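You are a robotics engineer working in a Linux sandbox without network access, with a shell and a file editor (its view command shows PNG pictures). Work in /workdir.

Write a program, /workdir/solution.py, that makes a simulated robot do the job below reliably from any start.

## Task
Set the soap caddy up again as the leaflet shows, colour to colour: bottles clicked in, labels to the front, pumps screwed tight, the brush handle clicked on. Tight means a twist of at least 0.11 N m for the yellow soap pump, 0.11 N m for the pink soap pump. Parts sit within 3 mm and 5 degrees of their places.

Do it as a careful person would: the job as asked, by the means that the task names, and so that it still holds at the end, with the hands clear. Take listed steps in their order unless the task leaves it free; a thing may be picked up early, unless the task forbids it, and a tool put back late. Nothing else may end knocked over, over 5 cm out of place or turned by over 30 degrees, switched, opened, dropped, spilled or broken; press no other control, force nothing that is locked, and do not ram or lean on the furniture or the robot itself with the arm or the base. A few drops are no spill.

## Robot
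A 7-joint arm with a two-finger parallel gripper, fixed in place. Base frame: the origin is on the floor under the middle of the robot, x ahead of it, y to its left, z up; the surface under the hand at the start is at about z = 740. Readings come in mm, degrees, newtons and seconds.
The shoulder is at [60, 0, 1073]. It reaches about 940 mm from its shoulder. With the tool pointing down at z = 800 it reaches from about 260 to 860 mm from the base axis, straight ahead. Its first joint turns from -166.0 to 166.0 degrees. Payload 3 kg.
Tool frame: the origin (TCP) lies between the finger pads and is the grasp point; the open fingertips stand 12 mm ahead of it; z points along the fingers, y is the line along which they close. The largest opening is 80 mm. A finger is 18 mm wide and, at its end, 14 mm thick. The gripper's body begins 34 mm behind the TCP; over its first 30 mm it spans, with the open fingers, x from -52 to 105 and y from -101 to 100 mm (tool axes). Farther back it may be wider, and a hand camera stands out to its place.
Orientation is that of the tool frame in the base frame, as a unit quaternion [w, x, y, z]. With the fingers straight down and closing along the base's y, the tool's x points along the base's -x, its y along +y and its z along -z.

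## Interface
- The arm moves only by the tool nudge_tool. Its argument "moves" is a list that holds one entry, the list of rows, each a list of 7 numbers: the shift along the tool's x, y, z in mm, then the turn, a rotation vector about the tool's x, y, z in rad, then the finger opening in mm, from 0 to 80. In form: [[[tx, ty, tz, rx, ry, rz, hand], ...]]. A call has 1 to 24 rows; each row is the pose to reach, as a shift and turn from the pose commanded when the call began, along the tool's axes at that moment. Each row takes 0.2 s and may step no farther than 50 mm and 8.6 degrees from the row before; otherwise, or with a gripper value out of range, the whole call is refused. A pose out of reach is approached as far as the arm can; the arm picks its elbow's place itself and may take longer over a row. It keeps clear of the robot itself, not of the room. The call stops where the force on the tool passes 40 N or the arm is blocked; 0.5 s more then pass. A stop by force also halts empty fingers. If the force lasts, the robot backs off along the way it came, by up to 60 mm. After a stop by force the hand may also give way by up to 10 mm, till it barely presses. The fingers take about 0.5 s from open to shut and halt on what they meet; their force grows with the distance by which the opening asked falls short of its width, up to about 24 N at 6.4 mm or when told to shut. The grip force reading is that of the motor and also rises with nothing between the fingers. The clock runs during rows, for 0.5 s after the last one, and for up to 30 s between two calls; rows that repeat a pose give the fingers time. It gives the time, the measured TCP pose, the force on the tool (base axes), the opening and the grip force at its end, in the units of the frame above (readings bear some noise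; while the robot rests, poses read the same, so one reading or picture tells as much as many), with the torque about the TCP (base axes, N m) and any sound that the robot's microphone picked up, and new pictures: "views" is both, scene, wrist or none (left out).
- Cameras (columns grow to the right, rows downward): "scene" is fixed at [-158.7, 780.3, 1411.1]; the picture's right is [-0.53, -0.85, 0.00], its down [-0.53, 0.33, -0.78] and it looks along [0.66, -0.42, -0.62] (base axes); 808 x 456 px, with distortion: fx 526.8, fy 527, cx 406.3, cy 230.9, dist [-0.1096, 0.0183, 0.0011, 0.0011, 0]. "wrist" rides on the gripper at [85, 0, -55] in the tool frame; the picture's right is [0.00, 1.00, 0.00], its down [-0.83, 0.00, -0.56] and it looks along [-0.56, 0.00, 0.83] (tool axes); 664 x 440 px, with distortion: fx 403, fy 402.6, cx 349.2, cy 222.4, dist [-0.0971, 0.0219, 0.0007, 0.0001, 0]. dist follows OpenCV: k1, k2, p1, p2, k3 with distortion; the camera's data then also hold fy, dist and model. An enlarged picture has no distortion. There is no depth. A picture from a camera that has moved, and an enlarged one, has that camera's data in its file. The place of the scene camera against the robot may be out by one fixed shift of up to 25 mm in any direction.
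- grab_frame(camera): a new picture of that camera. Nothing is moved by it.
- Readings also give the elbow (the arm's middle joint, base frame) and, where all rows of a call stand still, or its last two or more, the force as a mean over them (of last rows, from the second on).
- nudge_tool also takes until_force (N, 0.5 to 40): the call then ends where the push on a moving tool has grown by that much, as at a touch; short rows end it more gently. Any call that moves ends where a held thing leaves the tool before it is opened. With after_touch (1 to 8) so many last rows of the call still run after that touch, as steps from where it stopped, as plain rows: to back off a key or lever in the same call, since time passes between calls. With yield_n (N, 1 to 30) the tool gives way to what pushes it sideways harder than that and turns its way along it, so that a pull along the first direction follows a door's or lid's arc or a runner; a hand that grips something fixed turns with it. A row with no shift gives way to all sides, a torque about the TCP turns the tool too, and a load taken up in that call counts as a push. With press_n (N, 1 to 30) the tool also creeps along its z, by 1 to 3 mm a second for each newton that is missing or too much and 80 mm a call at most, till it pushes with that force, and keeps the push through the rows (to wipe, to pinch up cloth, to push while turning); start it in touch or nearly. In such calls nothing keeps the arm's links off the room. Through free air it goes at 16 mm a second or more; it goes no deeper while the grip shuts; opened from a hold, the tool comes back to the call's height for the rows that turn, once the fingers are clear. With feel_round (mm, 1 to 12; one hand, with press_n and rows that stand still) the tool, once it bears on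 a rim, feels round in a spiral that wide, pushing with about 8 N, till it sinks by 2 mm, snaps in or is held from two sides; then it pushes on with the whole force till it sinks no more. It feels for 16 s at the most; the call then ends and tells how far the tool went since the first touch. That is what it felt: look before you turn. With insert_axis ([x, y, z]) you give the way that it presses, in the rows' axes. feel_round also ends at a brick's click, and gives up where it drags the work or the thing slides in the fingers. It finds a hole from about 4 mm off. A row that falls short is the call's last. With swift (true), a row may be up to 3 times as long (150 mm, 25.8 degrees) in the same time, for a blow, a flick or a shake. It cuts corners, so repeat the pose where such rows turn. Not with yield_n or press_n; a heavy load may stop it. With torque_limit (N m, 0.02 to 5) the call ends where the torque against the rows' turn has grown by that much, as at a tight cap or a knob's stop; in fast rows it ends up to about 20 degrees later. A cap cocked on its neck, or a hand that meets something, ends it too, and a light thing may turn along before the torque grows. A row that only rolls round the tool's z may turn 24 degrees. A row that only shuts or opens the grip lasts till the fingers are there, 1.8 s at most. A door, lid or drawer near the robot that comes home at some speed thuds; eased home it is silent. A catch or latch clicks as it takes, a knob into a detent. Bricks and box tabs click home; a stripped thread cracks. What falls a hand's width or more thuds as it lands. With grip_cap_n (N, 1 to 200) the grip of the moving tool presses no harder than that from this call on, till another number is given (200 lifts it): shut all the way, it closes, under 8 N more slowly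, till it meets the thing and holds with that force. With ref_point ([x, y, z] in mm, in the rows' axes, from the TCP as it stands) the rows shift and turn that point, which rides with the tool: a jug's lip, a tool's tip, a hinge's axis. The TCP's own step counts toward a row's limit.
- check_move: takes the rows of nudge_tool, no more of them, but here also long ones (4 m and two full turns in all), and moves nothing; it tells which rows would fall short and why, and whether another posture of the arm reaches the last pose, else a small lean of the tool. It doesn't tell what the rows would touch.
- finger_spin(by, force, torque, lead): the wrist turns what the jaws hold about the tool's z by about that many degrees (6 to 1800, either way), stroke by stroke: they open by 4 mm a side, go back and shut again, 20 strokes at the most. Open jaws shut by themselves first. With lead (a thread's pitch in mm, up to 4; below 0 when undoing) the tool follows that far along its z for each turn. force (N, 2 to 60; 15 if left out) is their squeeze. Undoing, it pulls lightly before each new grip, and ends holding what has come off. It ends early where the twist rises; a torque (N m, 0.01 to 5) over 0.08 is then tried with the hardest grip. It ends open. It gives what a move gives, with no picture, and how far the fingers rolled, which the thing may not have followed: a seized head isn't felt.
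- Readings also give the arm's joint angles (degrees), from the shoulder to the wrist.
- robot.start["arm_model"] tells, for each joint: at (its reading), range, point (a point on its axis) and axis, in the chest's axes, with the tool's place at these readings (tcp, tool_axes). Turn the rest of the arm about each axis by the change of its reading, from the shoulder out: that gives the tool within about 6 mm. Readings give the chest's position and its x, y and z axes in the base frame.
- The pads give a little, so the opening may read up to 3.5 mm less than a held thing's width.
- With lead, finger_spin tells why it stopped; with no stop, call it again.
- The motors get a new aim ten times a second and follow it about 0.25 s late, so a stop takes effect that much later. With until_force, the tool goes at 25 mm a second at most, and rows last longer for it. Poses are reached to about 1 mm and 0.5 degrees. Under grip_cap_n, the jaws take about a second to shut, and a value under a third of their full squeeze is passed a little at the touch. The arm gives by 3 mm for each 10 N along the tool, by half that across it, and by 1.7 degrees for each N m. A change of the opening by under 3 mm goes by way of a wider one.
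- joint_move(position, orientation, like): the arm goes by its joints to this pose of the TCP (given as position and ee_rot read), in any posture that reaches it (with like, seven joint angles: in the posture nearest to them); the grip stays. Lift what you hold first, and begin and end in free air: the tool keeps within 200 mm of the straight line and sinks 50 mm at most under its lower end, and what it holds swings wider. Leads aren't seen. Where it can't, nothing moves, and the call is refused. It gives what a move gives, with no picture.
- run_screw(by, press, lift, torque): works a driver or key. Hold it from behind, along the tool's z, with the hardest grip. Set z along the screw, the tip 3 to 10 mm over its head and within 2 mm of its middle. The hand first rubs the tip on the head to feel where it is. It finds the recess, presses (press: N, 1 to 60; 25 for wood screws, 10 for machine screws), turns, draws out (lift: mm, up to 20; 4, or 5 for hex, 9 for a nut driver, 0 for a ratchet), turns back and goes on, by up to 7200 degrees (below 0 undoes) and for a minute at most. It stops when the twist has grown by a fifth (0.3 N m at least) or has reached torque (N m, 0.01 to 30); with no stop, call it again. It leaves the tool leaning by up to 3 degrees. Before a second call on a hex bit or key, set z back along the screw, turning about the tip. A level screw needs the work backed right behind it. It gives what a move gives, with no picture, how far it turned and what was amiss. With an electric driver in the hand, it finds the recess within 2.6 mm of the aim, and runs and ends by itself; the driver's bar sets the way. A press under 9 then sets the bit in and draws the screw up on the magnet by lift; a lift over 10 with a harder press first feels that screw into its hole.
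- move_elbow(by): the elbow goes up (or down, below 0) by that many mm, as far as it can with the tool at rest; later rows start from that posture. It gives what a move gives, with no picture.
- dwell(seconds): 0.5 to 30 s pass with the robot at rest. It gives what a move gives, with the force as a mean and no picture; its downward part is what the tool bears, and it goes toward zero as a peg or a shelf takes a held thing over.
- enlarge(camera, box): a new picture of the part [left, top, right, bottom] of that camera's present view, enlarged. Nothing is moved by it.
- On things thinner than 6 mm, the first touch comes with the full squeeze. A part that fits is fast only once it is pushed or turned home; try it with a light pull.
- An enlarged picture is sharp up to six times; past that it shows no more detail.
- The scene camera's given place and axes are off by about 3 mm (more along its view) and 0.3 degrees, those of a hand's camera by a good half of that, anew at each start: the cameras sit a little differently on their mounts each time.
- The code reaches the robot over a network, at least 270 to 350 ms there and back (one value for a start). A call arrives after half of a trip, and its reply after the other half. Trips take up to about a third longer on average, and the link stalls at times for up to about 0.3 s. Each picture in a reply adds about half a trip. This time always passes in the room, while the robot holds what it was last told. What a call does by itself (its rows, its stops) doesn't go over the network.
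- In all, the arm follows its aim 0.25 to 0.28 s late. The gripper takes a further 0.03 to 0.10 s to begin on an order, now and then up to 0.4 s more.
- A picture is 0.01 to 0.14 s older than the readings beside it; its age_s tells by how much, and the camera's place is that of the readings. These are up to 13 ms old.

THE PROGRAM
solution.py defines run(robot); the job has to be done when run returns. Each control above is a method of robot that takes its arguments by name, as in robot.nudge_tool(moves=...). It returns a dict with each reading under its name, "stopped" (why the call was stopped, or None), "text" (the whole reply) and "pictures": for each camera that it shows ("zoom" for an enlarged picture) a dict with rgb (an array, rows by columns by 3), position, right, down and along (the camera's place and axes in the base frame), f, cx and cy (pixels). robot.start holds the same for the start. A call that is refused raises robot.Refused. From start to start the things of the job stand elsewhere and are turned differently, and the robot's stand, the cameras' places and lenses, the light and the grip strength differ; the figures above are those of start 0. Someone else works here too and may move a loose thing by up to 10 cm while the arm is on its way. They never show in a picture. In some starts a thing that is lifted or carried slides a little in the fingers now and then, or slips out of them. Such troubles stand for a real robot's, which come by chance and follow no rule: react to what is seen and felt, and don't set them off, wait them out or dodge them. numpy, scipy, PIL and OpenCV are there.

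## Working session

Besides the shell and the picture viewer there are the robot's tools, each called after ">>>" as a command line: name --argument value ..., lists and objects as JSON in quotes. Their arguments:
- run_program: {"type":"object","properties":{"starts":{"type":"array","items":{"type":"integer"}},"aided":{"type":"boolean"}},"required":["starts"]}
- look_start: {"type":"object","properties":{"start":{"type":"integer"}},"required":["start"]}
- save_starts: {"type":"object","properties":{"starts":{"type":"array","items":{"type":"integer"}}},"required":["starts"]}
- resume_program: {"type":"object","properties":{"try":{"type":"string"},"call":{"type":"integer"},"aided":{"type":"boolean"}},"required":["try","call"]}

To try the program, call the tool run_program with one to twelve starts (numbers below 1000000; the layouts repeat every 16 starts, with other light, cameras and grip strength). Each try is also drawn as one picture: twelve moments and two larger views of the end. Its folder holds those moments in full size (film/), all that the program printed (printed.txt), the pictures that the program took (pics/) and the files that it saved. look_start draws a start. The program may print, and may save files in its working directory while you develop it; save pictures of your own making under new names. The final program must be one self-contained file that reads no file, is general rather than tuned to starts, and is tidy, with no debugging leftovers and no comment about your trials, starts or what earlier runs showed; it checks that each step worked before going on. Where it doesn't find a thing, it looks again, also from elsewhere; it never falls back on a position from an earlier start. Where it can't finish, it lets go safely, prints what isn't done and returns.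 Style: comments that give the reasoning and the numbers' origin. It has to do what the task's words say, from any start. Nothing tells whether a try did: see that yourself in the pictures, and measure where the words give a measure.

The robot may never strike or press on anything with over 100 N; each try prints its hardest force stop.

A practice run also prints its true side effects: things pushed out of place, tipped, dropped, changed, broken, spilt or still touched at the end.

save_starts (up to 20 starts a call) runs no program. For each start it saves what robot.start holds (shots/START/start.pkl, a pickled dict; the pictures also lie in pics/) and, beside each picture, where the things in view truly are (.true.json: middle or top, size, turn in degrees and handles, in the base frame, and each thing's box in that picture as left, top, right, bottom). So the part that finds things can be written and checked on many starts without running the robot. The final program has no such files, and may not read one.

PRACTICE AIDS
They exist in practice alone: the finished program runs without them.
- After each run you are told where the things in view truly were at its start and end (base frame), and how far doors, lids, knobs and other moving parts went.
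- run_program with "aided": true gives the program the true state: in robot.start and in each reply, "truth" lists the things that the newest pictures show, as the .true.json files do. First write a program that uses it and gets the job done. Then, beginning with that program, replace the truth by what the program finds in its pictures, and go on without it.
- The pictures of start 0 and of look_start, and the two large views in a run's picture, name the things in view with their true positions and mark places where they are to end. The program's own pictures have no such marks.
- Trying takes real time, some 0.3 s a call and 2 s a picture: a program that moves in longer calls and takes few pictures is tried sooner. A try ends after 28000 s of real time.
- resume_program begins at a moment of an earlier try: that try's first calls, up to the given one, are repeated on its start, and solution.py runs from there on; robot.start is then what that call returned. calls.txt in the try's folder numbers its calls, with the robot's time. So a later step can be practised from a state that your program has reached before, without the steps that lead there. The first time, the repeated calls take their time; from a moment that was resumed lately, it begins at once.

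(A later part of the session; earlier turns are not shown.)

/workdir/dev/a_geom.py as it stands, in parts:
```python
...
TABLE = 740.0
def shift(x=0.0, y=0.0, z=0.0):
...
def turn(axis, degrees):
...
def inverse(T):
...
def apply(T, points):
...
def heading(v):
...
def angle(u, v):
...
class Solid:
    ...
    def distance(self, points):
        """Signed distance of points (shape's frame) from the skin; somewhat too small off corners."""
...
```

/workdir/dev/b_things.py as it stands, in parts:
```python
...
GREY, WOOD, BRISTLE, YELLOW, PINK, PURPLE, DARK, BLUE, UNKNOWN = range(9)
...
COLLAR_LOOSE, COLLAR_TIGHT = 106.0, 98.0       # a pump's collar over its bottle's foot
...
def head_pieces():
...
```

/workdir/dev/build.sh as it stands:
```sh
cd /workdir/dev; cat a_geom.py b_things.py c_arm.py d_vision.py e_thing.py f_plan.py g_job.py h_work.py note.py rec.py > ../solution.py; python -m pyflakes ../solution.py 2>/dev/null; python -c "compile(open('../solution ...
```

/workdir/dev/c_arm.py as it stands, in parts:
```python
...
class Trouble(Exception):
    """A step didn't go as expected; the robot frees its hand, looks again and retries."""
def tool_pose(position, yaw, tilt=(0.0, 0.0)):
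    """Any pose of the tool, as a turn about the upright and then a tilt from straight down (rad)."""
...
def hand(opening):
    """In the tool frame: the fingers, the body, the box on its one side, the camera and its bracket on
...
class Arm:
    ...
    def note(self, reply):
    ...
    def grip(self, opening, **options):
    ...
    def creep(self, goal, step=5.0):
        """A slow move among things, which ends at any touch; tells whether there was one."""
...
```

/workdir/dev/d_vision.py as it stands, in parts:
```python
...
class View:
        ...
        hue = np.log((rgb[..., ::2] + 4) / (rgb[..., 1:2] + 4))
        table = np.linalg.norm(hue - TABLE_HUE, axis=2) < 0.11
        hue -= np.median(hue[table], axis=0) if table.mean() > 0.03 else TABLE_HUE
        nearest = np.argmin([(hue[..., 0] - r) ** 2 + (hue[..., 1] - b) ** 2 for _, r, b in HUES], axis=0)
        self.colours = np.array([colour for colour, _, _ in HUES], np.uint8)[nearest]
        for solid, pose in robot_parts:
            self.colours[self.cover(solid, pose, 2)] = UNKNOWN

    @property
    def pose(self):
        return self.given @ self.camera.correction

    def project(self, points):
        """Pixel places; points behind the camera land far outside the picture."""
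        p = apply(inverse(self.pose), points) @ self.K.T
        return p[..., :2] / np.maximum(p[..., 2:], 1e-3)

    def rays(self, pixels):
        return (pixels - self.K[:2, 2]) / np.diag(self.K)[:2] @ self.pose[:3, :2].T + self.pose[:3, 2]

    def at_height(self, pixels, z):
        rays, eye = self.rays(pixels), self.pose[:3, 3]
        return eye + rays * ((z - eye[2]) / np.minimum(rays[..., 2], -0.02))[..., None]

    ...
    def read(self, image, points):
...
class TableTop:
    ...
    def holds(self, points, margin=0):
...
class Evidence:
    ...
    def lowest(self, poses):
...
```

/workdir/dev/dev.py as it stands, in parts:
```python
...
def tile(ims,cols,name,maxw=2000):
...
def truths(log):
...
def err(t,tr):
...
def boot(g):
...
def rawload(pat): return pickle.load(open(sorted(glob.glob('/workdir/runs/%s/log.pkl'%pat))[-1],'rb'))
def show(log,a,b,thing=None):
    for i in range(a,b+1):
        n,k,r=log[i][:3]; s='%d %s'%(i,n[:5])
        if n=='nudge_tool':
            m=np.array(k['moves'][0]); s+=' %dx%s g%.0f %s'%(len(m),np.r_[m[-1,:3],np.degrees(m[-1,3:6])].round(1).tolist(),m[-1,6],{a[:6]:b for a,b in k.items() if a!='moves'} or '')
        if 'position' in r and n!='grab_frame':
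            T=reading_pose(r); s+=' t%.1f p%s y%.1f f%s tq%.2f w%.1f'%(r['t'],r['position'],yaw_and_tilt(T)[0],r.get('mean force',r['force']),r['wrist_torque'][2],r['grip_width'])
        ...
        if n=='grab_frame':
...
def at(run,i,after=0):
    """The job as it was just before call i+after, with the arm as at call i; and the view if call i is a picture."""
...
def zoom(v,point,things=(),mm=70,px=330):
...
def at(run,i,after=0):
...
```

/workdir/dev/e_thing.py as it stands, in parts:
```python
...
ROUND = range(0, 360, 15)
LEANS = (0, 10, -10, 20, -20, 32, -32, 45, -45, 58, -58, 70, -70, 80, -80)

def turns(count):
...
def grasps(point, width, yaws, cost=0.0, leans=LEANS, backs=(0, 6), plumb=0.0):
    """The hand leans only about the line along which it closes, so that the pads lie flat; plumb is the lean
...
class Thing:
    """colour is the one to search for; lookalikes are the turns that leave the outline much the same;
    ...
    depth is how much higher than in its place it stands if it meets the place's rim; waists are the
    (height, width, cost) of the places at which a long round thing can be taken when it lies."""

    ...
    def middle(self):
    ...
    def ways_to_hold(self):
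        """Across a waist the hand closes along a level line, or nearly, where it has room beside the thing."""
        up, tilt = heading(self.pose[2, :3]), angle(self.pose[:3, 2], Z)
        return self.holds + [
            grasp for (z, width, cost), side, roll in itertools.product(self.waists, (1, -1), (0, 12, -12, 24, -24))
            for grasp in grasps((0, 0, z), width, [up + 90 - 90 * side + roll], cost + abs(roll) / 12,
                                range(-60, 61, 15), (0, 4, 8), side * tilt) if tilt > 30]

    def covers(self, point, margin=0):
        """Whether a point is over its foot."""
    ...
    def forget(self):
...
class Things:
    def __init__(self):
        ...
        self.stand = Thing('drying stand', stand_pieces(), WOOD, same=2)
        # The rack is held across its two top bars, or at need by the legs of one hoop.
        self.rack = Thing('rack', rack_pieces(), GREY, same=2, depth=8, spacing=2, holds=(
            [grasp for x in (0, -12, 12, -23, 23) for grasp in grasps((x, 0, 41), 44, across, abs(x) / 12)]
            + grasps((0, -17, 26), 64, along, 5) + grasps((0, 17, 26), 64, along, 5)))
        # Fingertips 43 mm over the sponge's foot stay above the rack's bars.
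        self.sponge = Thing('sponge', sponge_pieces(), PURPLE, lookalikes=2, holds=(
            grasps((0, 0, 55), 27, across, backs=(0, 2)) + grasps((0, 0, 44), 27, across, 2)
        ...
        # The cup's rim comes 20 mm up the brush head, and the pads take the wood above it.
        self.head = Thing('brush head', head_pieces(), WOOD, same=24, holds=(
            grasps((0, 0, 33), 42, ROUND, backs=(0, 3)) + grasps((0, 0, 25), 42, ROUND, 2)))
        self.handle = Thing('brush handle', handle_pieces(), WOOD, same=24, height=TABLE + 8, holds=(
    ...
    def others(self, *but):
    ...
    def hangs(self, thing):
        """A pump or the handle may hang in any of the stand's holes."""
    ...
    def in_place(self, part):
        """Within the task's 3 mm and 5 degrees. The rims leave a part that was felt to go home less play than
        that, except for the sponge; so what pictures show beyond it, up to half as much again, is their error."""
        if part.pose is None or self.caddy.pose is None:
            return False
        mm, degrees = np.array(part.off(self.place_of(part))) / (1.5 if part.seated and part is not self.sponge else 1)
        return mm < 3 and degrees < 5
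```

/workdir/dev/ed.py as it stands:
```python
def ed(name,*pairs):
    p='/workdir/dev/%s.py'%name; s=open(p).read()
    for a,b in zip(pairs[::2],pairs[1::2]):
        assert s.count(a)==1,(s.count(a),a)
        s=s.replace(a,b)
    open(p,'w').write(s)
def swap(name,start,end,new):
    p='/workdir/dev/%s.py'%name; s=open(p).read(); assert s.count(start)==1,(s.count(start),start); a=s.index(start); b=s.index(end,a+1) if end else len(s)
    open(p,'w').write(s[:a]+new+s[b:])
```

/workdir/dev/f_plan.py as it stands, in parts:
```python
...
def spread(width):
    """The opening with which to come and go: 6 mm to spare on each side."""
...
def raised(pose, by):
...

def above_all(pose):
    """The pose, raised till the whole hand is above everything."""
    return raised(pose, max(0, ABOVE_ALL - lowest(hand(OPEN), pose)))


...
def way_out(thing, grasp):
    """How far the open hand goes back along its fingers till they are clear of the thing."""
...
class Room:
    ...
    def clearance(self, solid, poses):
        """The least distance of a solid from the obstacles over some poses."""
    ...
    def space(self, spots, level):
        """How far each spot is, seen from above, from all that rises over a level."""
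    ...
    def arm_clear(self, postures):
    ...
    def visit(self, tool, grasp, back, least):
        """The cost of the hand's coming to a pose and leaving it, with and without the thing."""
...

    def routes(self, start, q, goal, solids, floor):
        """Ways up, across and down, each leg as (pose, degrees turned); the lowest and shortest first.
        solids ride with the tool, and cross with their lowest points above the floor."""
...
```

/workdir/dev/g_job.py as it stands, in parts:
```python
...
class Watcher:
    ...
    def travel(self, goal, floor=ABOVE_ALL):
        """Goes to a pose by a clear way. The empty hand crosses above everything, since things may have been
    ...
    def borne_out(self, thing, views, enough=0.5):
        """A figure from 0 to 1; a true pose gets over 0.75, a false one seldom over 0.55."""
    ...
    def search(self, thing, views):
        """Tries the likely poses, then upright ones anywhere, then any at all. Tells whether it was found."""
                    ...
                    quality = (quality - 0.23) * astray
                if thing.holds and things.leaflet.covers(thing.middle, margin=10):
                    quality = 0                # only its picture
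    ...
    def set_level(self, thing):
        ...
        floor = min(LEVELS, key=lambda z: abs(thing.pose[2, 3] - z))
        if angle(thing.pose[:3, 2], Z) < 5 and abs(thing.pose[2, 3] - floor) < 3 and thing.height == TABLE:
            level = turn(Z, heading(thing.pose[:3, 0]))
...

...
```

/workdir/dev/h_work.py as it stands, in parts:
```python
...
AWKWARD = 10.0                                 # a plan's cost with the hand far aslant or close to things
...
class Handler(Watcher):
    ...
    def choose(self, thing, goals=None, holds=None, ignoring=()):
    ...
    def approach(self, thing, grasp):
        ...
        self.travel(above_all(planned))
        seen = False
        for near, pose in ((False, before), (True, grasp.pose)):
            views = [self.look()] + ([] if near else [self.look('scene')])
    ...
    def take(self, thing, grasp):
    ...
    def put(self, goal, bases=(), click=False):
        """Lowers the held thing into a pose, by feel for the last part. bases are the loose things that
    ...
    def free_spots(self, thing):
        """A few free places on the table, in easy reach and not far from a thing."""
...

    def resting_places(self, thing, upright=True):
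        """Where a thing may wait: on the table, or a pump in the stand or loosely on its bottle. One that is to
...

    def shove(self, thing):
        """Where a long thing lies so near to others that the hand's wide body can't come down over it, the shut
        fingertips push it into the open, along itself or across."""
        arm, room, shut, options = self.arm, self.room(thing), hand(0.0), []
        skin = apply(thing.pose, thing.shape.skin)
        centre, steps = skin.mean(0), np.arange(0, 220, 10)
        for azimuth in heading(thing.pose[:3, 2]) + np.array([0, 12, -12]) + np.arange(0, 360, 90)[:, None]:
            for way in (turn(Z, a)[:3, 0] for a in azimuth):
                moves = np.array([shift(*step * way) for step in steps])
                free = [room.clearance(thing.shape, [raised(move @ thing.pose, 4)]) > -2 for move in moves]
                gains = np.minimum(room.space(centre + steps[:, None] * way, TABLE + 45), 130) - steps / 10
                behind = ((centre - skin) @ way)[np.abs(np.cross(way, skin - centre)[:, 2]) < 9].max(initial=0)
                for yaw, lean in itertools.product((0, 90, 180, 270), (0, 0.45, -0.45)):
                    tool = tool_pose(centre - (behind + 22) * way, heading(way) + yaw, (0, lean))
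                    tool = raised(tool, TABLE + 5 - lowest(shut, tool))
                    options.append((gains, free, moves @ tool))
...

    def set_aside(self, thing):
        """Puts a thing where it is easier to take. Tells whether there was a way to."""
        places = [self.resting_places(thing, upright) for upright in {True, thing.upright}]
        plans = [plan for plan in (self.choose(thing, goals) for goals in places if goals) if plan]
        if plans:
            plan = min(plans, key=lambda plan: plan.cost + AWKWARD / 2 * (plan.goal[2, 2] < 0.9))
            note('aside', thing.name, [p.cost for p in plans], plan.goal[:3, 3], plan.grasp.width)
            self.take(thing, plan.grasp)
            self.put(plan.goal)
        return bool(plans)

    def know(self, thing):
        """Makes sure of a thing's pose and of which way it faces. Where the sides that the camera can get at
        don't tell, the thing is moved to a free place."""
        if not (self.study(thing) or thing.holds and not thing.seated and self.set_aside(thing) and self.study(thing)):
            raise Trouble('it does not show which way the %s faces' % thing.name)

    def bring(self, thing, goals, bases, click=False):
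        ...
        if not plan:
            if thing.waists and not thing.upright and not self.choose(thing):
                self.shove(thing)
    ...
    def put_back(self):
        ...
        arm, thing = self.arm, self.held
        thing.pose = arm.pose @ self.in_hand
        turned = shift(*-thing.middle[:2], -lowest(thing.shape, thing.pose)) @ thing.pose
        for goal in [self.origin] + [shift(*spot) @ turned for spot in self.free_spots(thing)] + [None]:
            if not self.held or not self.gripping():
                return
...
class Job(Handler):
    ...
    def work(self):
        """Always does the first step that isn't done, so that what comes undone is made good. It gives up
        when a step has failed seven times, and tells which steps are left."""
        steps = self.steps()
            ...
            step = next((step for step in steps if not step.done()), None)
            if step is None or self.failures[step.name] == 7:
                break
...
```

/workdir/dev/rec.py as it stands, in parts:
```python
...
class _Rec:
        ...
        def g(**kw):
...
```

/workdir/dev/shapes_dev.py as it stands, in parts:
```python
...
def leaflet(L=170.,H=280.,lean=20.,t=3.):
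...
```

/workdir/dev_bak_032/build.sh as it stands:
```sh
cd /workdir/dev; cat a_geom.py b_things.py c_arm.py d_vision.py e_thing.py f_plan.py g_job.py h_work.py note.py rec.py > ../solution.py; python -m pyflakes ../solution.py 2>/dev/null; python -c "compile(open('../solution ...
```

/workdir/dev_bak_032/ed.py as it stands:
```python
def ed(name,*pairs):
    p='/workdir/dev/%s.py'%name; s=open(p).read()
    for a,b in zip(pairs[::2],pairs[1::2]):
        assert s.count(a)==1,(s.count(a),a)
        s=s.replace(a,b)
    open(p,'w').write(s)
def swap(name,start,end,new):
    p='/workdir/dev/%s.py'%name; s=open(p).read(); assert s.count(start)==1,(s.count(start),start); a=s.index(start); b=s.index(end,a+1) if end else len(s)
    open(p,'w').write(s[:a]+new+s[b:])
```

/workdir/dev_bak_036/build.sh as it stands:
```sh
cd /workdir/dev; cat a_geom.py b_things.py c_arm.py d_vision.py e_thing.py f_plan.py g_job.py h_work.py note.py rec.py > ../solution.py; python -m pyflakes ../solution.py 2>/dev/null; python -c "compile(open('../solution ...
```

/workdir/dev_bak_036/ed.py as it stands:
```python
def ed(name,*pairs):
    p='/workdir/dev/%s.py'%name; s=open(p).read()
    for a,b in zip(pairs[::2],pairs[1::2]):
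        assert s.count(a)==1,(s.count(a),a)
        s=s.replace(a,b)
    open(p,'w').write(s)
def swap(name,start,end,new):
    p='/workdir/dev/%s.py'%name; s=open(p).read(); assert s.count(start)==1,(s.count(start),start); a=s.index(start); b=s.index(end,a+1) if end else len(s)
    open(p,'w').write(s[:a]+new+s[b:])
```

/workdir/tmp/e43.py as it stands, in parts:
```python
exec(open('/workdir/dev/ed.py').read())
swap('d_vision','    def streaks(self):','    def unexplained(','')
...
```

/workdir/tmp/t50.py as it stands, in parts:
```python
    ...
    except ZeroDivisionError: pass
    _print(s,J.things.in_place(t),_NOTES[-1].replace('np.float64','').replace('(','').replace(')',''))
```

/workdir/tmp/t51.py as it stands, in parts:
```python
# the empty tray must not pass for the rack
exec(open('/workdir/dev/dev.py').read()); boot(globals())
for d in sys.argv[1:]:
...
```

>>> run_program --starts '[64,66,67,69,76,71]' --aided true

```text
start 64: the program ran to its end; ended at 357 s after 172 calls; force stops 0; side effects: none; picture: runs/037_start64/film.png
truly, at the start (base frame, mm): soap caddy middle [565.0, 379.0, 760.0], turned -144.0 degrees; sponge rack middle [469.0, 534.0, 763.0], turned 162.0 degrees; scouring sponge middle [546.0, 200.0, 768.0], turned -149.0 degrees; brush head middle [332.0, 747.0, 763.0], turned -2.0 degrees; dish soap bottle middle [336.0, 571.0, 796.0], turned 39.0 degrees; yellow soap pump middle [734.0, 341.0, 811.0], turned -70.0 degrees; hand soap bottle middle [405.0, 610.0, 796.0], turned 44.0 degrees; pink soap pump middle [752.0, 289.0, 811.0], turned -70.0 degrees; brush handle middle [781.0, 241.0, 806.0], turned -70.0 degrees; drying stand middle [762.0, 293.0, 781.0], turned -70.0 degrees
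truly, at the end (base frame, mm): soap caddy middle [565.0, 379.0, 760.0], turned -144.0 degrees; sponge rack middle [590.0, 397.0, 777.0], turned -144.0 degrees; scouring sponge middle [590.0, 398.0, 786.0], turned -144.0 degrees; brush head middle [269.0, 785.0, 760.0], turned 120.0 degrees; dish soap bottle middle [336.0, 571.0, 796.0], turned 39.0 degrees; yellow soap pump middle [734.0, 341.0, 811.0], turned -70.0 degrees; hand soap bottle middle [405.0, 610.0, 796.0], turned 44.0 degrees; pink soap pump middle [752.0, 289.0, 811.0], turned -70.0 degrees; brush handle middle [781.0, 241.0, 806.0], turned -70.0 degrees; leaflet middle [753.0, 659.0, 873.0], turned -44.0 degrees
SLID rack 8 4 -1
rack in place: LET FALL at 0.55
brush head in place: the thing slipped out of the fingers
brush head in place: there is no way yet to take the brush head to its place
brush head in place: there is no way yet to take the brush head to its place
brush head in place: there is no way yet to take the brush head to its place
brush head in place: there is no way yet to take the brush head to its place
brush head in place: there is no way yet to take the brush head to its place
brush head in place: there is no way yet to take the brush head to its place
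Not done: brush head in place, yellow bottle clicked in place, pink bottle clicked in place, yellow pump on its bottle, yellow pump tight, yellow pump facing the front, pink pump on its bottle, pink pump tight, pink pump facing the front, yellow bottle still clicked in, pink bottle still clicked in, brush handle clicked in place, the result checked
calls 172 cpu 96

start 66: the program ran to its end; ended at 620 s after 314 calls; force stops 0; side effects: none; picture: runs/037_start66/film.png
truly, at the start (base frame, mm): soap caddy middle [494.0, 249.0, 760.0], turned 32.0 degrees; sponge rack middle [299.0, 453.0, 763.0], turned 139.0 degrees; scouring sponge middle [656.0, 50.0, 768.0], turned 59.0 degrees; brush head middle [487.0, 425.0, 763.0], turned 10.0 degrees; dish soap bottle middle [276.0, 627.0, 796.0], turned -70.0 degrees; yellow soap pump middle [713.0, 225.0, 811.0], turned -69.0 degrees; hand soap bottle middle [383.0, 371.0, 796.0], turned -11.0 degrees; pink soap pump middle [733.0, 173.0, 811.0], turned -69.0 degrees; brush handle middle [762.0, 126.0, 806.0], turned -69.0 degrees
truly, at the end (base frame, mm): soap caddy middle [494.0, 249.0, 760.0], turned 32.0 degrees; sponge rack middle [468.0, 233.0, 777.0], turned -148.0 degrees; scouring sponge middle [467.0, 232.0, 786.0], turned 32.0 degrees; brush head middle [536.0, 275.0, 777.0], turned -14.0 degrees; dish soap bottle middle [253.0, 227.0, 767.0], turned 22.0 degrees; yellow soap pump middle [713.0, 225.0, 811.0], turned -69.0 degrees; hand soap bottle middle [383.0, 371.0, 796.0], turned -11.0 degrees; pink soap pump middle [733.0, 173.0, 811.0], turned -69.0 degrees; brush handle middle [762.0, 126.0, 806.0], turned -69.0 degrees; leaflet middle [743.0, 472.0, 873.0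], turned -40.0 degrees
SLID rack 11 5 -1
rack in place: LET FALL at 0.30
brush head in place: moved: brush head
yellow bottle clicked in place: the thing slipped out of the fingers
yellow bottle found: it does not show which way the yellow bottle faces
yellow bottle clicked in place: it does not show which way the yellow bottle faces
yellow bottle clicked in place: it does not show which way the yellow bottle faces
yellow bottle clicked in place: it does not show which way the yellow bottle faces
yellow bottle clicked in place: it does not show which way the yellow bottle faces
yellow bottle clicked in place: it does not show which way the yellow bottle faces
yellow bottle clicked in place: it does not show which way the yellow bottle faces
Not done: yellow bottle clicked in place, pink bottle clicked in place, yellow pump on its bottle, yellow pump tight, yellow pump facing the front, pink pump on its bottle, pink pump tight, pink pump facing the front, yellow bottle still clicked in, pink bottle still clicked in, brush handle clicked in place, the result checked
calls 314 cpu 104

start 67: the program ran to its end; ended at 1304 s after 581 calls; force stops 1, the hardest at 40 N; side effects: none; picture: runs/037_start67/film.png
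truly, at the start (base frame, mm): soap caddy middle [414.0, 318.0, 760.0], turned 30.0 degrees; sponge rack middle [292.0, 698.0, 763.0], turned 146.0 degrees; scouring sponge middle [541.0, 111.0, 768.0], turned 138.0 degrees; brush head middle [293.0, 418.0, 763.0], turned -149.0 degrees; dish soap bottle middle [212.0, 619.0, 796.0], turned -135.0 degrees; yellow soap pump middle [661.0, 239.0, 811.0], turned -51.0 degrees; hand soap bottle middle [249.0, 494.0, 796.0], turned -10.0 degrees; pink soap pump middle [695.0, 196.0, 811.0], turned -51.0 degrees; brush handle middle [738.0, 160.0, 806.0], turned -51.0 degrees; drying stand middle [703.0, 203.0, 781.0], turned -51.0 degrees
truly, at the end (base frame, mm): soap caddy middle [413.0, 317.0, 760.0], turned 30.0 degrees; sponge rack middle [386.0, 301.0, 777.0], turned -150.0 degrees; scouring sponge middle [386.0, 300.0, 786.0], turned 30.0 degrees; brush head middle [456.0, 342.0, 777.0], turned 166.0 degrees; dish soap bottle middle [316.0, 260.0, 810.0], turned 28.0 degrees; yellow soap pump middle [320.0, 251.0, 841.0], turned 24.0 degrees; hand soap bottle middle [510.0, 374.0, 810.0], turned 31.0 degrees; pink soap pump middle [615.0, 387.0, 754.0], turned -118.0 degrees; brush handle middle [738.0, 159.0, 806.0], turned -51.0 degrees; drying stand middle [703.0, 202.0, 781.0], turned -51.0 degrees; leaflet middle [647.0, 515.0, 873.0], turned -52.0 degrees
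SLID rack 5 6 -2
rack in place: LET FALL at 0.22
SLID yellow pump 7 4 0
pink pump on its bottle: LET FALL at 0.40
pink pump found: the pink pump is not to be found
pink pump found: the pink pump is not to be found
pink pump found: the pink pump is not to be found
pink pump on its bottle: there is no way yet to take the pink pump to its place
pink pump on its bottle: there is no way yet to take the pink pump to its place
pink pump on its bottle: there is no way yet to take the pink pump to its place
pink pump on its bottle: there is no way yet to take the pink pump to its place
pink pump on its bottle: there is no way yet to take the pink pump to its place
pink pump on its bottle: there is no way yet to take the pink pump to its place
Not done: pink pump on its bottle, pink pump tight, pink pump facing the front, yellow bottle still clicked in, pink bottle still clicked in, brush handle clicked in place, the result checked
calls 581 cpu 315

start 69: the program ran to its end; ended at 1263 s after 583 calls; force stops 0; side effects: none; picture: runs/037_start69/film.png
truly, at the start (base frame, mm): soap caddy middle [379.0, 319.0, 760.0], turned -152.0 degrees; sponge rack middle [133.0, 377.0, 763.0], turned -42.0 degrees; scouring sponge middle [567.0, -29.0, 768.0], turned 3.0 degrees; brush head middle [259.0, 424.0, 763.0], turned -50.0 degrees; dish soap bottle middle [168.0, 455.0, 796.0], turned -84.0 degrees; yellow soap pump middle [539.0, 186.0, 811.0], turned -31.0 degrees; hand soap bottle middle [341.0, 538.0, 796.0], turned -96.0 degrees; pink soap pump middle [586.0, 157.0, 811.0], turned -31.0 degrees; brush handle middle [639.0, 138.0, 806.0], turned -31.0 degrees; leaflet middle [652.0, 538.0, 873.0], turned -46.0 degrees
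truly, at the end (base frame, mm): soap caddy middle [377.0, 318.0, 760.0], turned -153.0 degrees; sponge rack middle [405.0, 333.0, 777.0], turned 27.0 degrees; scouring sponge middle [405.0, 333.0, 786.0], turned -153.0 degrees; brush head middle [333.0, 296.0, 777.0], turned -44.0 degrees; dish soap bottle middle [478.0, 370.0, 810.0], turned -151.0 degrees; yellow soap pump middle [473.0, 379.0, 841.0], turned -153.0 degrees; hand soap bottle middle [277.0, 266.0, 810.0], turned -153.0 degrees; pink soap pump middle [273.0, 275.0, 841.0], turned -154.0 degrees; brush handle middle [333.0, 296.0, 848.0], turned -3.0 degrees; leaflet middle [652.0, 538.0, 873.0], turned -46.0 degrees; drying stand middle [592.0, 166.0, 781.0], turned -31.0 degrees
SLID rack -6 4 1
rack in place: LET FALL at 0.76
SLID yellow pump 7 5 0
pink pump on its bottle: LET FALL at 0.51
pink pump on its bottle: the thing slipped out of the fingers
pink pump on its bottle: the pink pump has shifted
pink pump on its bottle: the pink pump has shifted
SLID brush handle 8 4 2
The caddy is set up.
calls 583 cpu 171

start 76: the program ran to its end; ended at 1212 s after 562 calls; force stops 0; side effects: none; picture: runs/037_start76/film.png
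truly, at the start (base frame, mm): soap caddy middle [556.0, 387.0, 760.0], turned -87.0 degrees; sponge rack middle [288.0, 603.0, 763.0], turned 130.0 degrees; scouring sponge middle [459.0, 211.0, 768.0], turned -76.0 degrees; brush head middle [235.0, 478.0, 763.0], turned 141.0 degrees; dish soap bottle middle [390.0, 778.0, 796.0], turned -171.0 degrees; yellow soap pump middle [729.0, 265.0, 811.0], turned -42.0 degrees; hand soap bottle middle [409.0, 541.0, 796.0], turned -51.0 degrees; pink soap pump middle [770.0, 228.0, 811.0], turned -42.0 degrees; brush handle middle [818.0, 199.0, 806.0], turned -42.0 degrees
truly, at the end (base frame, mm): soap caddy middle [557.0, 387.0, 760.0], turned -87.0 degrees; sponge rack middle [555.0, 418.0, 777.0], turned 94.0 degrees; scouring sponge middle [556.0, 418.0, 786.0], turned -86.0 degrees; brush head middle [559.0, 337.0, 777.0], turned 97.0 degrees; dish soap bottle middle [550.0, 500.0, 811.0], turned -89.0 degrees; yellow soap pump middle [539.0, 500.0, 842.0], turned -88.0 degrees; hand soap bottle middle [563.0, 274.0, 810.0], turned -87.0 degrees; pink soap pump middle [703.0, 274.0, 772.0], turned -60.0 degrees; brush handle middle [818.0, 199.0, 806.0], turned -42.0 degrees; drying stand middle [777.0, 236.0, 781.0], turned -42.0 degrees; leaflet middle [687.0, 663.0, 873.0], turned -42.0 degrees
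SLID rack 7 3 -1
rack in place: LET FALL at 0.24
SLID yellow pump 3 6 3
pink pump on its bottle: LET FALL at 0.64
pink pump found: something is in the way of the fingers or the view at the pink pump
pink pump found: something is in the way of the fingers or the view at the pink pump
pink pump found: something is in the way of the fingers or the view at the pink pump
pink pump found: something is in the way of the fingers or the view at the pink pump
pink pump found: something is in the way of the fingers or the view at the pink pump
pink pump found: something is in the way of the fingers or the view at the pink pump
pink pump found: something is in the way of the fingers or the view at the pink pump
Not done: pink pump found, pink pump on its bottle, pink pump tight, pink pump facing the front, yellow bottle still clicked in, pink bottle still clicked in, brush handle clicked in place, the result checked
calls 562 cpu 233

start 71: the program ran to its end; ended at 1309 s after 616 calls; force stops 0; side effects: none; picture: runs/037_start71/film.png
truly, at the start (base frame, mm): soap caddy middle [530.0, 301.0, 760.0], turned -26.0 degrees; sponge rack middle [501.0, 105.0, 763.0], turned -28.0 degrees; scouring sponge middle [846.0, 161.0, 768.0], turned -171.0 degrees; brush head middle [364.0, 602.0, 763.0], turned 0.0 degrees; dish soap bottle middle [286.0, 427.0, 796.0], turned -6.0 degrees; yellow soap pump middle [573.0, 134.0, 772.0], turned 84.0 degrees; hand soap bottle middle [401.0, 480.0, 796.0], turned 79.0 degrees; pink soap pump middle [733.0, 20.0, 811.0], turned -26.0 degrees; brush handle middle [787.0, 5.0, 806.0], turned -26.0 degrees; leaflet middle [710.0, 525.0, 873.0], turned -43.0 degrees; drying stand middle [737.0, 29.0, 781.0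], turned -26.0 degrees
truly, at the end (base frame, mm): soap caddy middle [529.0, 302.0, 760.0], turned -26.0 degrees; sponge rack middle [501.0, 315.0, 777.0], turned -26.0 degrees; scouring sponge middle [499.0, 314.0, 786.0], turned -26.0 degrees; brush head middle [574.0, 280.0, 777.0], turned -14.0 degrees; dish soap bottle middle [428.0, 351.0, 810.0], turned -25.0 degrees; yellow soap pump middle [424.0, 342.0, 841.0], turned -25.0 degrees; hand soap bottle middle [631.0, 252.0, 810.0], turned -25.0 degrees; pink soap pump middle [627.0, 243.0, 841.0], turned -26.0 degrees; brush handle middle [574.0, 280.0, 848.0], turned 8.0 degrees; leaflet middle [710.0, 525.0, 873.0], turned -43.0 degrees
SLID rack -1 4 2
rack in place: LET FALL at 0.83
SLID yellow pump 1 8 2
pink pump on its bottle: LET FALL at 0.71
SLID brush handle 6 5 1
The caddy is set up.
calls 616 cpu 195
```

```bash
cd /workdir; export OMP_NUM_THREADS=1 OPENBLAS_NUM_THREADS=1; cat > tmp/t52.py <<'EOF'
# last pictures of a thing: RUN:name ...
exec(open('/workdir/dev/dev.py').read()); boot(globals()); ims=[]
for a in sys.argv[1:]:
    run,name=a.split(':'); name=name.replace('_',' '); log=rawload(run)
    idx=[i for i in range(len(log)-1) if log[i][0]=='grab_frame' and log[i][1]['camera']=='wrist' and name in truths([log[i]])]
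    for i in idx[-2:]:
        J,v=at(run,i,after=1); t=J.by[name]; q=truths([log[i]])[name]
        ims.append(zoom(v,np.array(q['centre']),[t] if t.pose is not None else [],mm=100,px=360)); cv2.putText(ims[-1],'%s %d'%(run[9:],i),(5,20),0,.7,(255,255,255),2)
    _print(run,i,q['centre'],q['tilt'],err(t,truths([log[i]])))
tile(ims,4,'a.png')
EOF
python tmp/t52.py 037_start64:brush_head 037_start66:yellow_bottle 037_start67:pink_pump 037_start76:pink_pump; grep -h "measure rack" runs/037*/notes.txt | sed 's/np.float64//g; s/[()]//g' | cut -c1-120; grep -h shove runs/037*/notes.txt | head -3 | cut -c1-150
```

```text
037_start64 165 [269.0, 785.0, 760.0] 138 d [-1.2 -0.4 -0.3] yaw 0.0 tilt 137/138
037_start66 312 [253.0, 227.0, 767.0] 90 d [-1.1 -1.8 -1. ] yaw -0.3 tilt 90/90
037_start67 574 [615.0, 387.0, 754.0] 90 d [-4.1  0.8 -6.5] yaw -30.4 tilt 73/90
037_start76 558 [703.0, 274.0, 772.0] 101 NONE
[106] measure rack [1.86, 1.73] 0.94 [0.88, 0.94, 0.8, 0.92, 0.81, 0.8, 0.8, 0.83, 0.91]
[118] measure rack [0.43, 0.56] 0.98 [0.98, 0.83, 0.72, 0.97, 0.77, 0.92, 0.82, 0.82, 0.91]
[119] measure rack [1.85, 1.07] 0.95 [0.94, 0.87, 0.74, 0.95, 0.75, 0.84, 0.87, 0.82, 0.74]
[113] measure rack [2.52, 2.56] 0.92 [0.9, 0.92, 0.8, 0.89, 0.77, 0.78, 0.8, 0.77, 0.75]
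[582] measure rack [0.74, 1.62] 0.74 [0.73, 0.74, 0.51, 0.74, 0.54, 0.64, 0.32, 0.53, 0.64]
[123] measure rack [2.35, 1.86] 0.92 [0.92, 0.92, 0.79, 0.91, 0.78, 0.86, 0.75, 0.76, 0.72]
[615] measure rack [1.28, 0.75] 0.98 [0.98, 0.97, 0.72, 0.96, 0.66, 0.77, 0.72, 0.79, 0.74]
[111] measure rack [0.33, 0.45] 0.98 [0.98, 0.98, 0.76, 0.84, 0.75, 0.84, 0.84, 0.84, 0.73]
[574] shove 15 False
[575] shove 15 False
[576] shove 15 False
```

View /workdir/tmp/a.png

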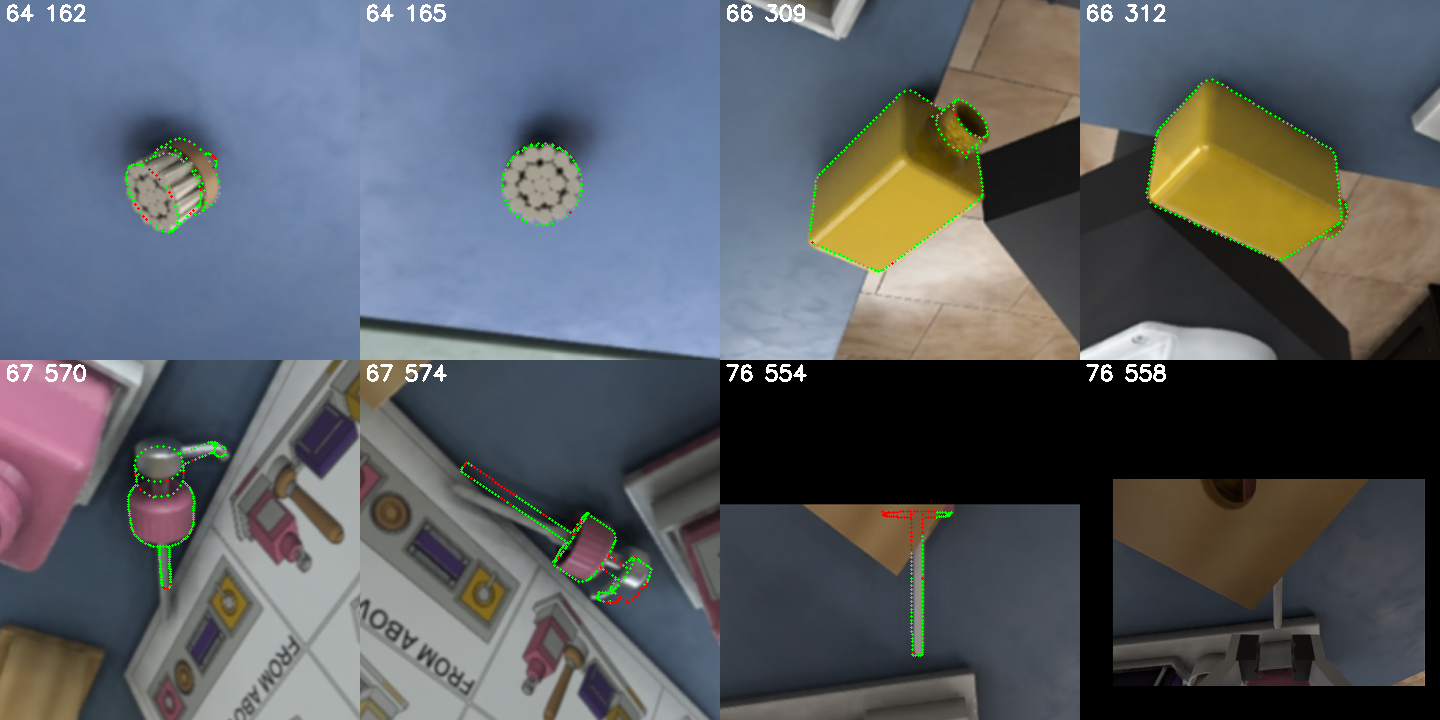

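```bash
cd /workdir; export OMP_NUM_THREADS=1 OPENBLAS_NUM_THREADS=1; cat > tmp/e44.py <<'EOF'
exec(open('/workdir/dev/ed.py').read())
ed('e_thing',
'''    @property
    def upright(self):
        return angle(self.pose[:3, 2], Z) < 8
''','''    @property
    def tilt(self):
        return angle(self.pose[:3, 2], Z)

    @property
    def upright(self):
        return self.tilt < 8
''',
'''        up, tilt = heading(self.pose[2, :3]), angle(self.pose[:3, 2], Z)
''','''        up = heading(self.pose[2, :3])
''','(0, 4, 8), side * tilt) if tilt > 30]','(0, 4, 8), side * self.tilt) if self.tilt > 30]',
'''        # The rack is held across its two top bars, or at need by the legs of one hoop.
''','''        # The rack is held across its two top bars, or at need by the legs of one hoop or across its plate.
''',
'''grasps((0, 17, 26), 64, along, 5)))
''','''grasps((0, 17, 26), 64, along, 5)
            + grasps((0, 0, 2), 44, across, 5, plumb=180)))
''',
'''        self.head = Thing('brush head', head_pieces(), WOOD, same=24, holds=(
''','''        self.head = Thing('brush head', head_pieces(), WOOD, same=24, waists=[(25, 42, 2)], holds=(
''',
'of the places at which a long round thing','of the places at which a round thing',
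'''        """Within the task's 3 mm and 5 degrees. The rims leave a part that was felt to go home less play than
        that, except for the sponge; so what pictures show beyond it, up to half as much again, is their error."""
''','''        """Within the task's 3 mm and 5 degrees. A catch or a thread leaves a part less play than that; so what
        pictures show beyond it, up to half as much again, is their error."""
''','(1.5 if part.seated and part is not self.sponge else 1)','(1.5 if part.fast else 1)')
ed('g_job','things.leaflet.covers(thing.middle, margin=10)','things.leaflet.covers(thing.middle, margin=-10 if thing.lifted else 10)',
'if angle(thing.pose[:3, 2], Z) < 5 and','if thing.tilt < 5 and')
ed('h_work','''        seen = False
''','''        seen = thing.lifted                    # what fell has just been measured, and may lie behind something
''','self.failures[step.name] == 7','self.failures[step.name] == 9','has failed seven times','has failed nine times',
'if thing.waists and not thing.upright and not self.choose(thing):','if not thing.upright and not self.choose(thing):',
'Where a long thing lies so near','Where a thing lies so near',
'''        thing.pose = arm.pose @ self.in_hand
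        turned = shift(*-thing.middle[:2], -lowest(thing.shape, thing.pose)) @ thing.pose
        for goal in [self.origin] + [shift(*spot) @ turned for spot in self.free_spots(thing)] + [None]:
''','''        thing.pose = arm.pose @ self.in_hand
        for goal in [self.origin] + [resting(thing.shape, thing.pose, spot) for spot in self.free_spots(thing)] + [None]:
''')
ed('f_plan','''def above_all(pose):
''','''def resting(solid, pose, spot):
    """The pose, shifted till the solid rests on a spot."""
    return shift(*spot) @ shift(*-apply(pose, solid.middle)[:2], -lowest(solid, pose)) @ pose


def above_all(pose):
''')
swap('h_work','    def resting_places(','    def shove(','''    def resting_places(self, thing, tilt):
        """Where a thing may wait at some tilt: on the table, or a pump upright in the stand or loosely on its
        bottle. One that is to lie has its top point across the arm, from where the wrist can stand it up."""
        things = self.things
        if tilt or thing.height == TABLE:
            tipped = turn(Y, -tilt) @ turn(Z, -heading(thing.pose[2, :3]) if thing.tilt < 165 else 0)
            yaws = (-120, -90, -60, 60, 90, 120) if tilt == thing.tilt else range(0, 360, 30)
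            return [resting(thing.shape, turn(Z, heading(spot - self.kinematics.shoulder) + yaw) @ tipped, spot)
                    for spot in self.free_spots(thing) for yaw in yaws]
        if not thing.spouted:
            return []
        bottle = things.bottles[thing.colour]
        around = self.room(thing, things.stand, bottle)
        places = things.hangs(thing) + ([raised(bottle.pose, COLLAR_LOOSE)] if bottle.fast else [])
        return [place @ S for place in places for S in turns(24) if around.clearance(thing.shape, [place @ S]) > 3]

''')
swap('h_work','    def set_aside(','    def know(','''    def set_aside(self, thing):
        """Puts a thing where it is easier to take, and as near upright as can well be: what is upside down is
        first turned on its side. Tells whether there was a way to."""
        options = []
        for tilt in [0] + [60, 90] * int(thing.tilt > 115) + [thing.tilt] * (not thing.upright):
            goals = self.resting_places(thing, tilt)
            plan = goals and self.choose(thing, goals)
            if plan:
                options.append((plan.cost + AWKWARD * tilt / 140, plan))
        if options:
            plan = min(options, key=lambda option: option[0])[1]
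            note('aside', thing.name, np.array([p.cost for _, p in options]), plan.goal[:3, 3], angle(plan.goal[:3, 2], Z), plan.grasp.width)
            self.take(thing, plan.grasp)
            self.put(plan.goal)
        return bool(options)

''')
EOF
python tmp/e44.py; bash dev/build.sh; cat > tmp/t53.py <<'EOF'
exec(open('/workdir/dev/dev.py').read()); boot(globals())
def why(J,t):
    room=J.room(t); holds=[g for g in t.ways_to_hold() if (t.pose@g.pose)[2,2]<-0.4]
    a=[g for g in holds if lowest(hand(spread(g.width)),t.pose@g.pose)>TABLE+2]
    reach,post=room.reach([t.pose@g.pose for g in a]); b=[(g,q) for g,r,q in zip(a,reach,post) if r<np.inf]
    c=[(g,q) for g,q in b if hand(g.width+7).distance(apply(inverse(g.pose),t.shape.cloud)).min()>=2.5]
    d=[(g,q) for g,q in c if room.visit(t.pose@g.pose,g,way_out(t,g),2.0)<np.inf]
    _print(t.name,len(holds),'table',len(a),'reach',len(b),'self',len(c),'visit',len(d),'arm',sum(room.arm_clear([q]) for g,q in d),'spots',len(J.free_spots(t)))
    for tilt in [0]+[60,90]*int(t.tilt>115)+[t.tilt]:
        t0=time.time(); goals=J.resting_places(t,tilt); p=goals and J.choose(t,goals); _print('  ',round(tilt),len(goals),p and round(p.cost,1),'%.0fs'%(time.time()-t0))
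if __name__=='__main__':
  for run,name in (('037_start64','brush head'),('037_start66','yellow bottle')):
    log=rawload(run); J,v=at(run,len(log)-1); why(J,J.by[name])
  run='037_start67'; log=rawload(run); views=[]
  for i in (570,574): J,v=at(run,i); views.append(v)
  t=J.by['pink pump']; t.forget(); t.likely=[]; t.lifted=True; J.search(t,views); _print(err(t,J.tr),J.borne_out(t,views),apply(inverse(J.things.leaflet.pose),t.middle),J.room(t).clearance(t.shape,[raised(t.pose,4)])); why(J,t)
  J.arm.grip=lambda *a:1/0
  try: J.shove(t)
  except ZeroDivisionError: pass
  for i,(n,k,r) in enumerate(log):
    if 'passed its limit' in (r.get('stopped') or ''): show(log,i-2,i)
EOF
python tmp/t53.py | cut -c1-200;  grep -E "way yellow bottle" runs/037_start66/notes.txt | tail -12 | awk '{printf $5" "}'
```

```text
brush head 310 table 76 reach 18 self 18 visit 18 arm 18 spots 4
   0 48 None 1s
   60 48 12.4 2s
   90 48 9.4 1s
   137 24 6.4 0s
yellow bottle 50 table 40 reach 0 self 0 visit 0 arm 0 spots 4
   0 48 None 0s
   90 24 None 0s
d [-1.1  0.7  1. ] yaw -1.7 tilt 90/90 0.8732433395795443 [  81.15 -104.16   14.98] 3.881212071230948
pink pump 1818 table 322 reach 308 self 201 visit 0 arm 0 spots 4
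   0 72 None 1s
   90 24 None 1s
[0] shove 15 False
228 grab_ wrist
229 nudge 11x[-0.0,0.2,50.6,-0.0,-0.1,-0.2] g66 {'until_': 3.5} t484.1 p[249.1,494.5,822.2] y-10.2 f[-0.1,0.4,0.8] tq-0.07 w65.7
230 nudge 1x[0.0,0.0,0.0,0.0,0.0,0.0] g0  t485.1 p[248.8,494.3,822.3] y-9.9 f[-0.39,-0.92,2.2] tq-0.01 w54.0 STOP stopped in row 1: the force on the tool passed its limit at 40 N (the 
0.00 0.00 0.00 0.00 0.00 0.00 0.00 0.00 0.00 0.00 0.00 0.00 
```

```bash
cd /workdir; export OMP_NUM_THREADS=1 OPENBLAS_NUM_THREADS=1; cat > tmp/e45.py <<'EOF'
exec(open('/workdir/dev/ed.py').read())
ed('e_thing','LEANS = (0, 10, -10, 20, -20, 32, -32, 45, -45, 58, -58, 70, -70, 80, -80)',
'LEANS = [0] + [side * lean for lean in (10, 20, 32, 45, 58, 70, 80, 90, 102, 115, 128) for side in (1, -1)]')
ed('f_plan','''    def routes(self, start, q, goal, solids, floor):
''','''    def shove(self, thing, table):
        """The stroke, as two poses of the shut hand, that best pushes a lying thing into the open, along itself or
        across; or None. The hand's body needs 110 mm to each side, and 10 mm of way cost as much as 1 mm of that."""
        shut, skin, steps = hand(0.0), apply(thing.pose, thing.shape.skin), np.arange(0, 260, 10)
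        centre, best, stroke = skin.mean(0), 10, None
        tilts = [(0, 0), (0, 0.25), (0, -0.25), (0, 0.55), (0, -0.55), (0.3, 0), (-0.3, 0)]
        for quarter, aside in itertools.product(range(0, 360, 90), (0, 15, -15)):
            way = turn(Z, heading(thing.pose[:3, 2]) + quarter + aside)[:3, 0]
            path, moves = centre + steps[:, None] * way, np.array([shift(*step * way) for step in steps])
            gains = np.minimum(self.space(path, TABLE + 45), 130) - steps / 10
            free = [ok and self.clearance(thing.shape, [raised(move @ thing.pose, 4)]) > -2
                    for move, ok in zip(moves, table.holds(path, 70))]
            behind = ((centre - skin) @ way)[np.abs(np.cross(way, skin - centre)[:, 2]) < 9].max(initial=0)
            for tilt, yaw in itertools.product(tilts, range(0, 360, 30)):
                tool = tool_pose(centre - (behind + 22) * way, heading(way) + yaw, tilt)
                tools = moves @ raised(tool, TABLE + 5 - lowest(shut, tool))
                clear = (ok and self.clearance(shut, [tool]) > 3 for ok, tool in zip(free, tools))
                end = gains[:max(1, len(list(itertools.takewhile(bool, clear))) - 1)].argmax()
                gain = gains[end] - gains[0] - 5 * (yaw % 90 > 0) - abs(aside) / 3
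                if gain > best and self.reach(tools[[0, end + 1]])[0].max() < np.inf and self.clearance(
                        shut, [raised(tools[k], by) for k in (0, end + 1) for by in range(30, 180, 30)]) > 3:
                    best, stroke = gain, tools[[0, end + 1]]
        return stroke

    def routes(self, start, q, goal, solids, floor):
''')
swap('h_work','    def shove(self, thing):','    def set_aside(','''    def shove(self, thing):
        """Where a fallen thing lies too near others to be taken, the shut fingertips push it into the open."""
        arm, stroke = self.arm, self.room(thing).shove(thing, self.table)
        note('shove', stroke is not None and stroke[:, :3, 3])
        if stroke is not None:
            arm.grip(0.0)
            self.travel(above_all(stroke[0]))
            if not arm.creep(stroke[0]):
                arm.creep(stroke[1])
                thing.pose = shift(*(arm.pose - stroke[0])[:2, 3]) @ thing.pose
            arm.creep(above_all(arm.pose))
            thing.forget()
            raise Trouble('the %s had to be pushed into the open' % thing.name)

''')
ed('h_work','''            if not thing.upright and not self.choose(thing):
                self.shove(thing)
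''','',
'''            self.put(plan.goal)
        return bool(options)
''','''            self.put(plan.goal)
        elif not thing.upright:
            self.shove(thing)
        return bool(options)
''')
EOF
python tmp/e45.py; bash dev/build.sh; cat > tmp/t54.py <<'EOF'
__name__='x'; exec(open('/workdir/tmp/t53.py').read())
run='037_start66'; log=rawload(run); J,v=at(run,len(log)-1); why(J,J.by['yellow bottle'])
run='037_start67'; log=rawload(run); views=[]
for i in (570,574): J,v=at(run,i); views.append(v)
t=J.by['pink pump']; t.forget(); t.likely=[]; t.lifted=True; J.search(t,views); t0=time.time(); s=J.room(t).shove(t,J.table); _print(s is not None and s[:,:3,3],time.time()-t0)
run='036_start76'; log=rawload(run); J,v=at(run,len(log)-1); t=J.things.handle; t0=time.time(); s=J.room(t).shove(t,J.table); _print(t.middle,s is not None and s[:,:3,3],time.time()-t0)
EOF
python tmp/t54.py | cut -c1-200
```

```text
yellow bottle 90 table 76 reach 10 self 1 visit 1 arm 1 spots 4
   0 48 None 0s
   90 24 14.8 0s
False 2.1505792140960693
[715.65 329.85 752.24] False 3.509251832962036
```

```bash
cd /workdir; export OMP_NUM_THREADS=1 OPENBLAS_NUM_THREADS=1; cat > tmp/t55.py <<'EOF'
__name__='x'; exec(open('/workdir/tmp/t53.py').read())
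def plot(J,t,s=None):
    im=np.full((420,420,3),255,np.uint8); U=lambda p:((p-t.middle)[...,:2]*[1,-1]*0.9+210).astype(int)
    for th in J.things.others():
        p=apply(th.pose,th.shape.cloud); p=p[np.argsort(p[:,2])]
        for (u,v),z in zip(U(p),p[:,2]): cv2.circle(im,(int(u),int(v)),1,(0,0,255) if th is t else (int(max(0,220-(z-740)*1.6)),)*3,-1)
    if s is not None: cv2.arrowedLine(im,*map(tuple,U(s[:,:3,3]).tolist()),(0,160,0),2)
    return im
def dbg(J,t):
    room=J.room(t); shut, skin, steps = hand(0.0), apply(t.pose, t.shape.skin), np.arange(0, 260, 10); centre=skin.mean(0)
    for quarter in range(0,360,90):
        way = turn(Z, heading(t.pose[:3, 2]) + quarter)[:3, 0]; path, moves = centre + steps[:, None] * way, np.array([shift(*step * way) for step in steps])
        free=[room.clearance(t.shape, [raised(m @ t.pose, 4)]) > -2 for m in moves]; behind = ((centre - skin) @ way)[np.abs(np.cross(way, skin - centre)[:, 2]) < 9].max(initial=0); n=[]
        for tilt, yaw in itertools.product([(0, 0), (0, 0.25), (0, -0.25), (0, 0.55), (0, -0.55), (0.3, 0), (-0.3, 0)], range(0, 360, 30)):
            tool = tool_pose(centre - (behind + 22) * way, heading(way) + yaw, tilt); tools = moves @ raised(tool, TABLE + 5 - lowest(shut, tool))
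            n.append(len(list(itertools.takewhile(bool,(room.clearance(shut,[x])>3 for x in tools)))))
        _print(quarter,'free',(free+[False]).index(False),'table',J.table.holds(path,70).sum(),'hand',max(n),'space',room.space(path[::3],TABLE+45).round())
if __name__=='x' and len(sys.argv)>1:
  ims=[]; run='037_start67'; log=rawload(run); views=[]
  for i in (570,574): J,v=at(run,i); views.append(v)
  t=J.by['pink pump']; t.forget(); t.likely=[]; t.lifted=True; J.search(t,views); dbg(J,t); ims.append(plot(J,t))
  run='036_start76'; log=rawload(run); J,v=at(run,len(log)-1); t=J.things.handle; dbg(J,t); ims.append(plot(J,t)); tile(ims,2,'a.png')
EOF
python tmp/t55.py go | cut -c1-200
```

```text
0 free 3 table 26 hand 0 space [ 51.  36.  21.  26.  50.  75. 101. 128. 150.]
90 free 2 table 26 hand 0 space [ 51.  31.  30.  45.  60.  81. 103. 113. 126.]
180 free 6 table 26 hand 0 space [51. 46. 39. 23. 13.  6. 22. 47. 74.]
270 free 3 table 26 hand 0 space [51. 27.  7.  4. 10.  5.  4. 23. 46.]
0 free 26 table 26 hand 0 space [ 24.  35.  61.  88.  96.  95. 103. 111. 122.]
90 free 14 table 26 hand 0 space [ 24.  53.  83. 100.  88.  74.  60.  48.  41.]
180 free 6 table 26 hand 10 space [24. 34. 45. 46. 18.  6.  4. 15. 45.]
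270 free 2 table 26 hand 4 space [24.  2.  1.  7.  2.  1. 13. 24. 46.]
```

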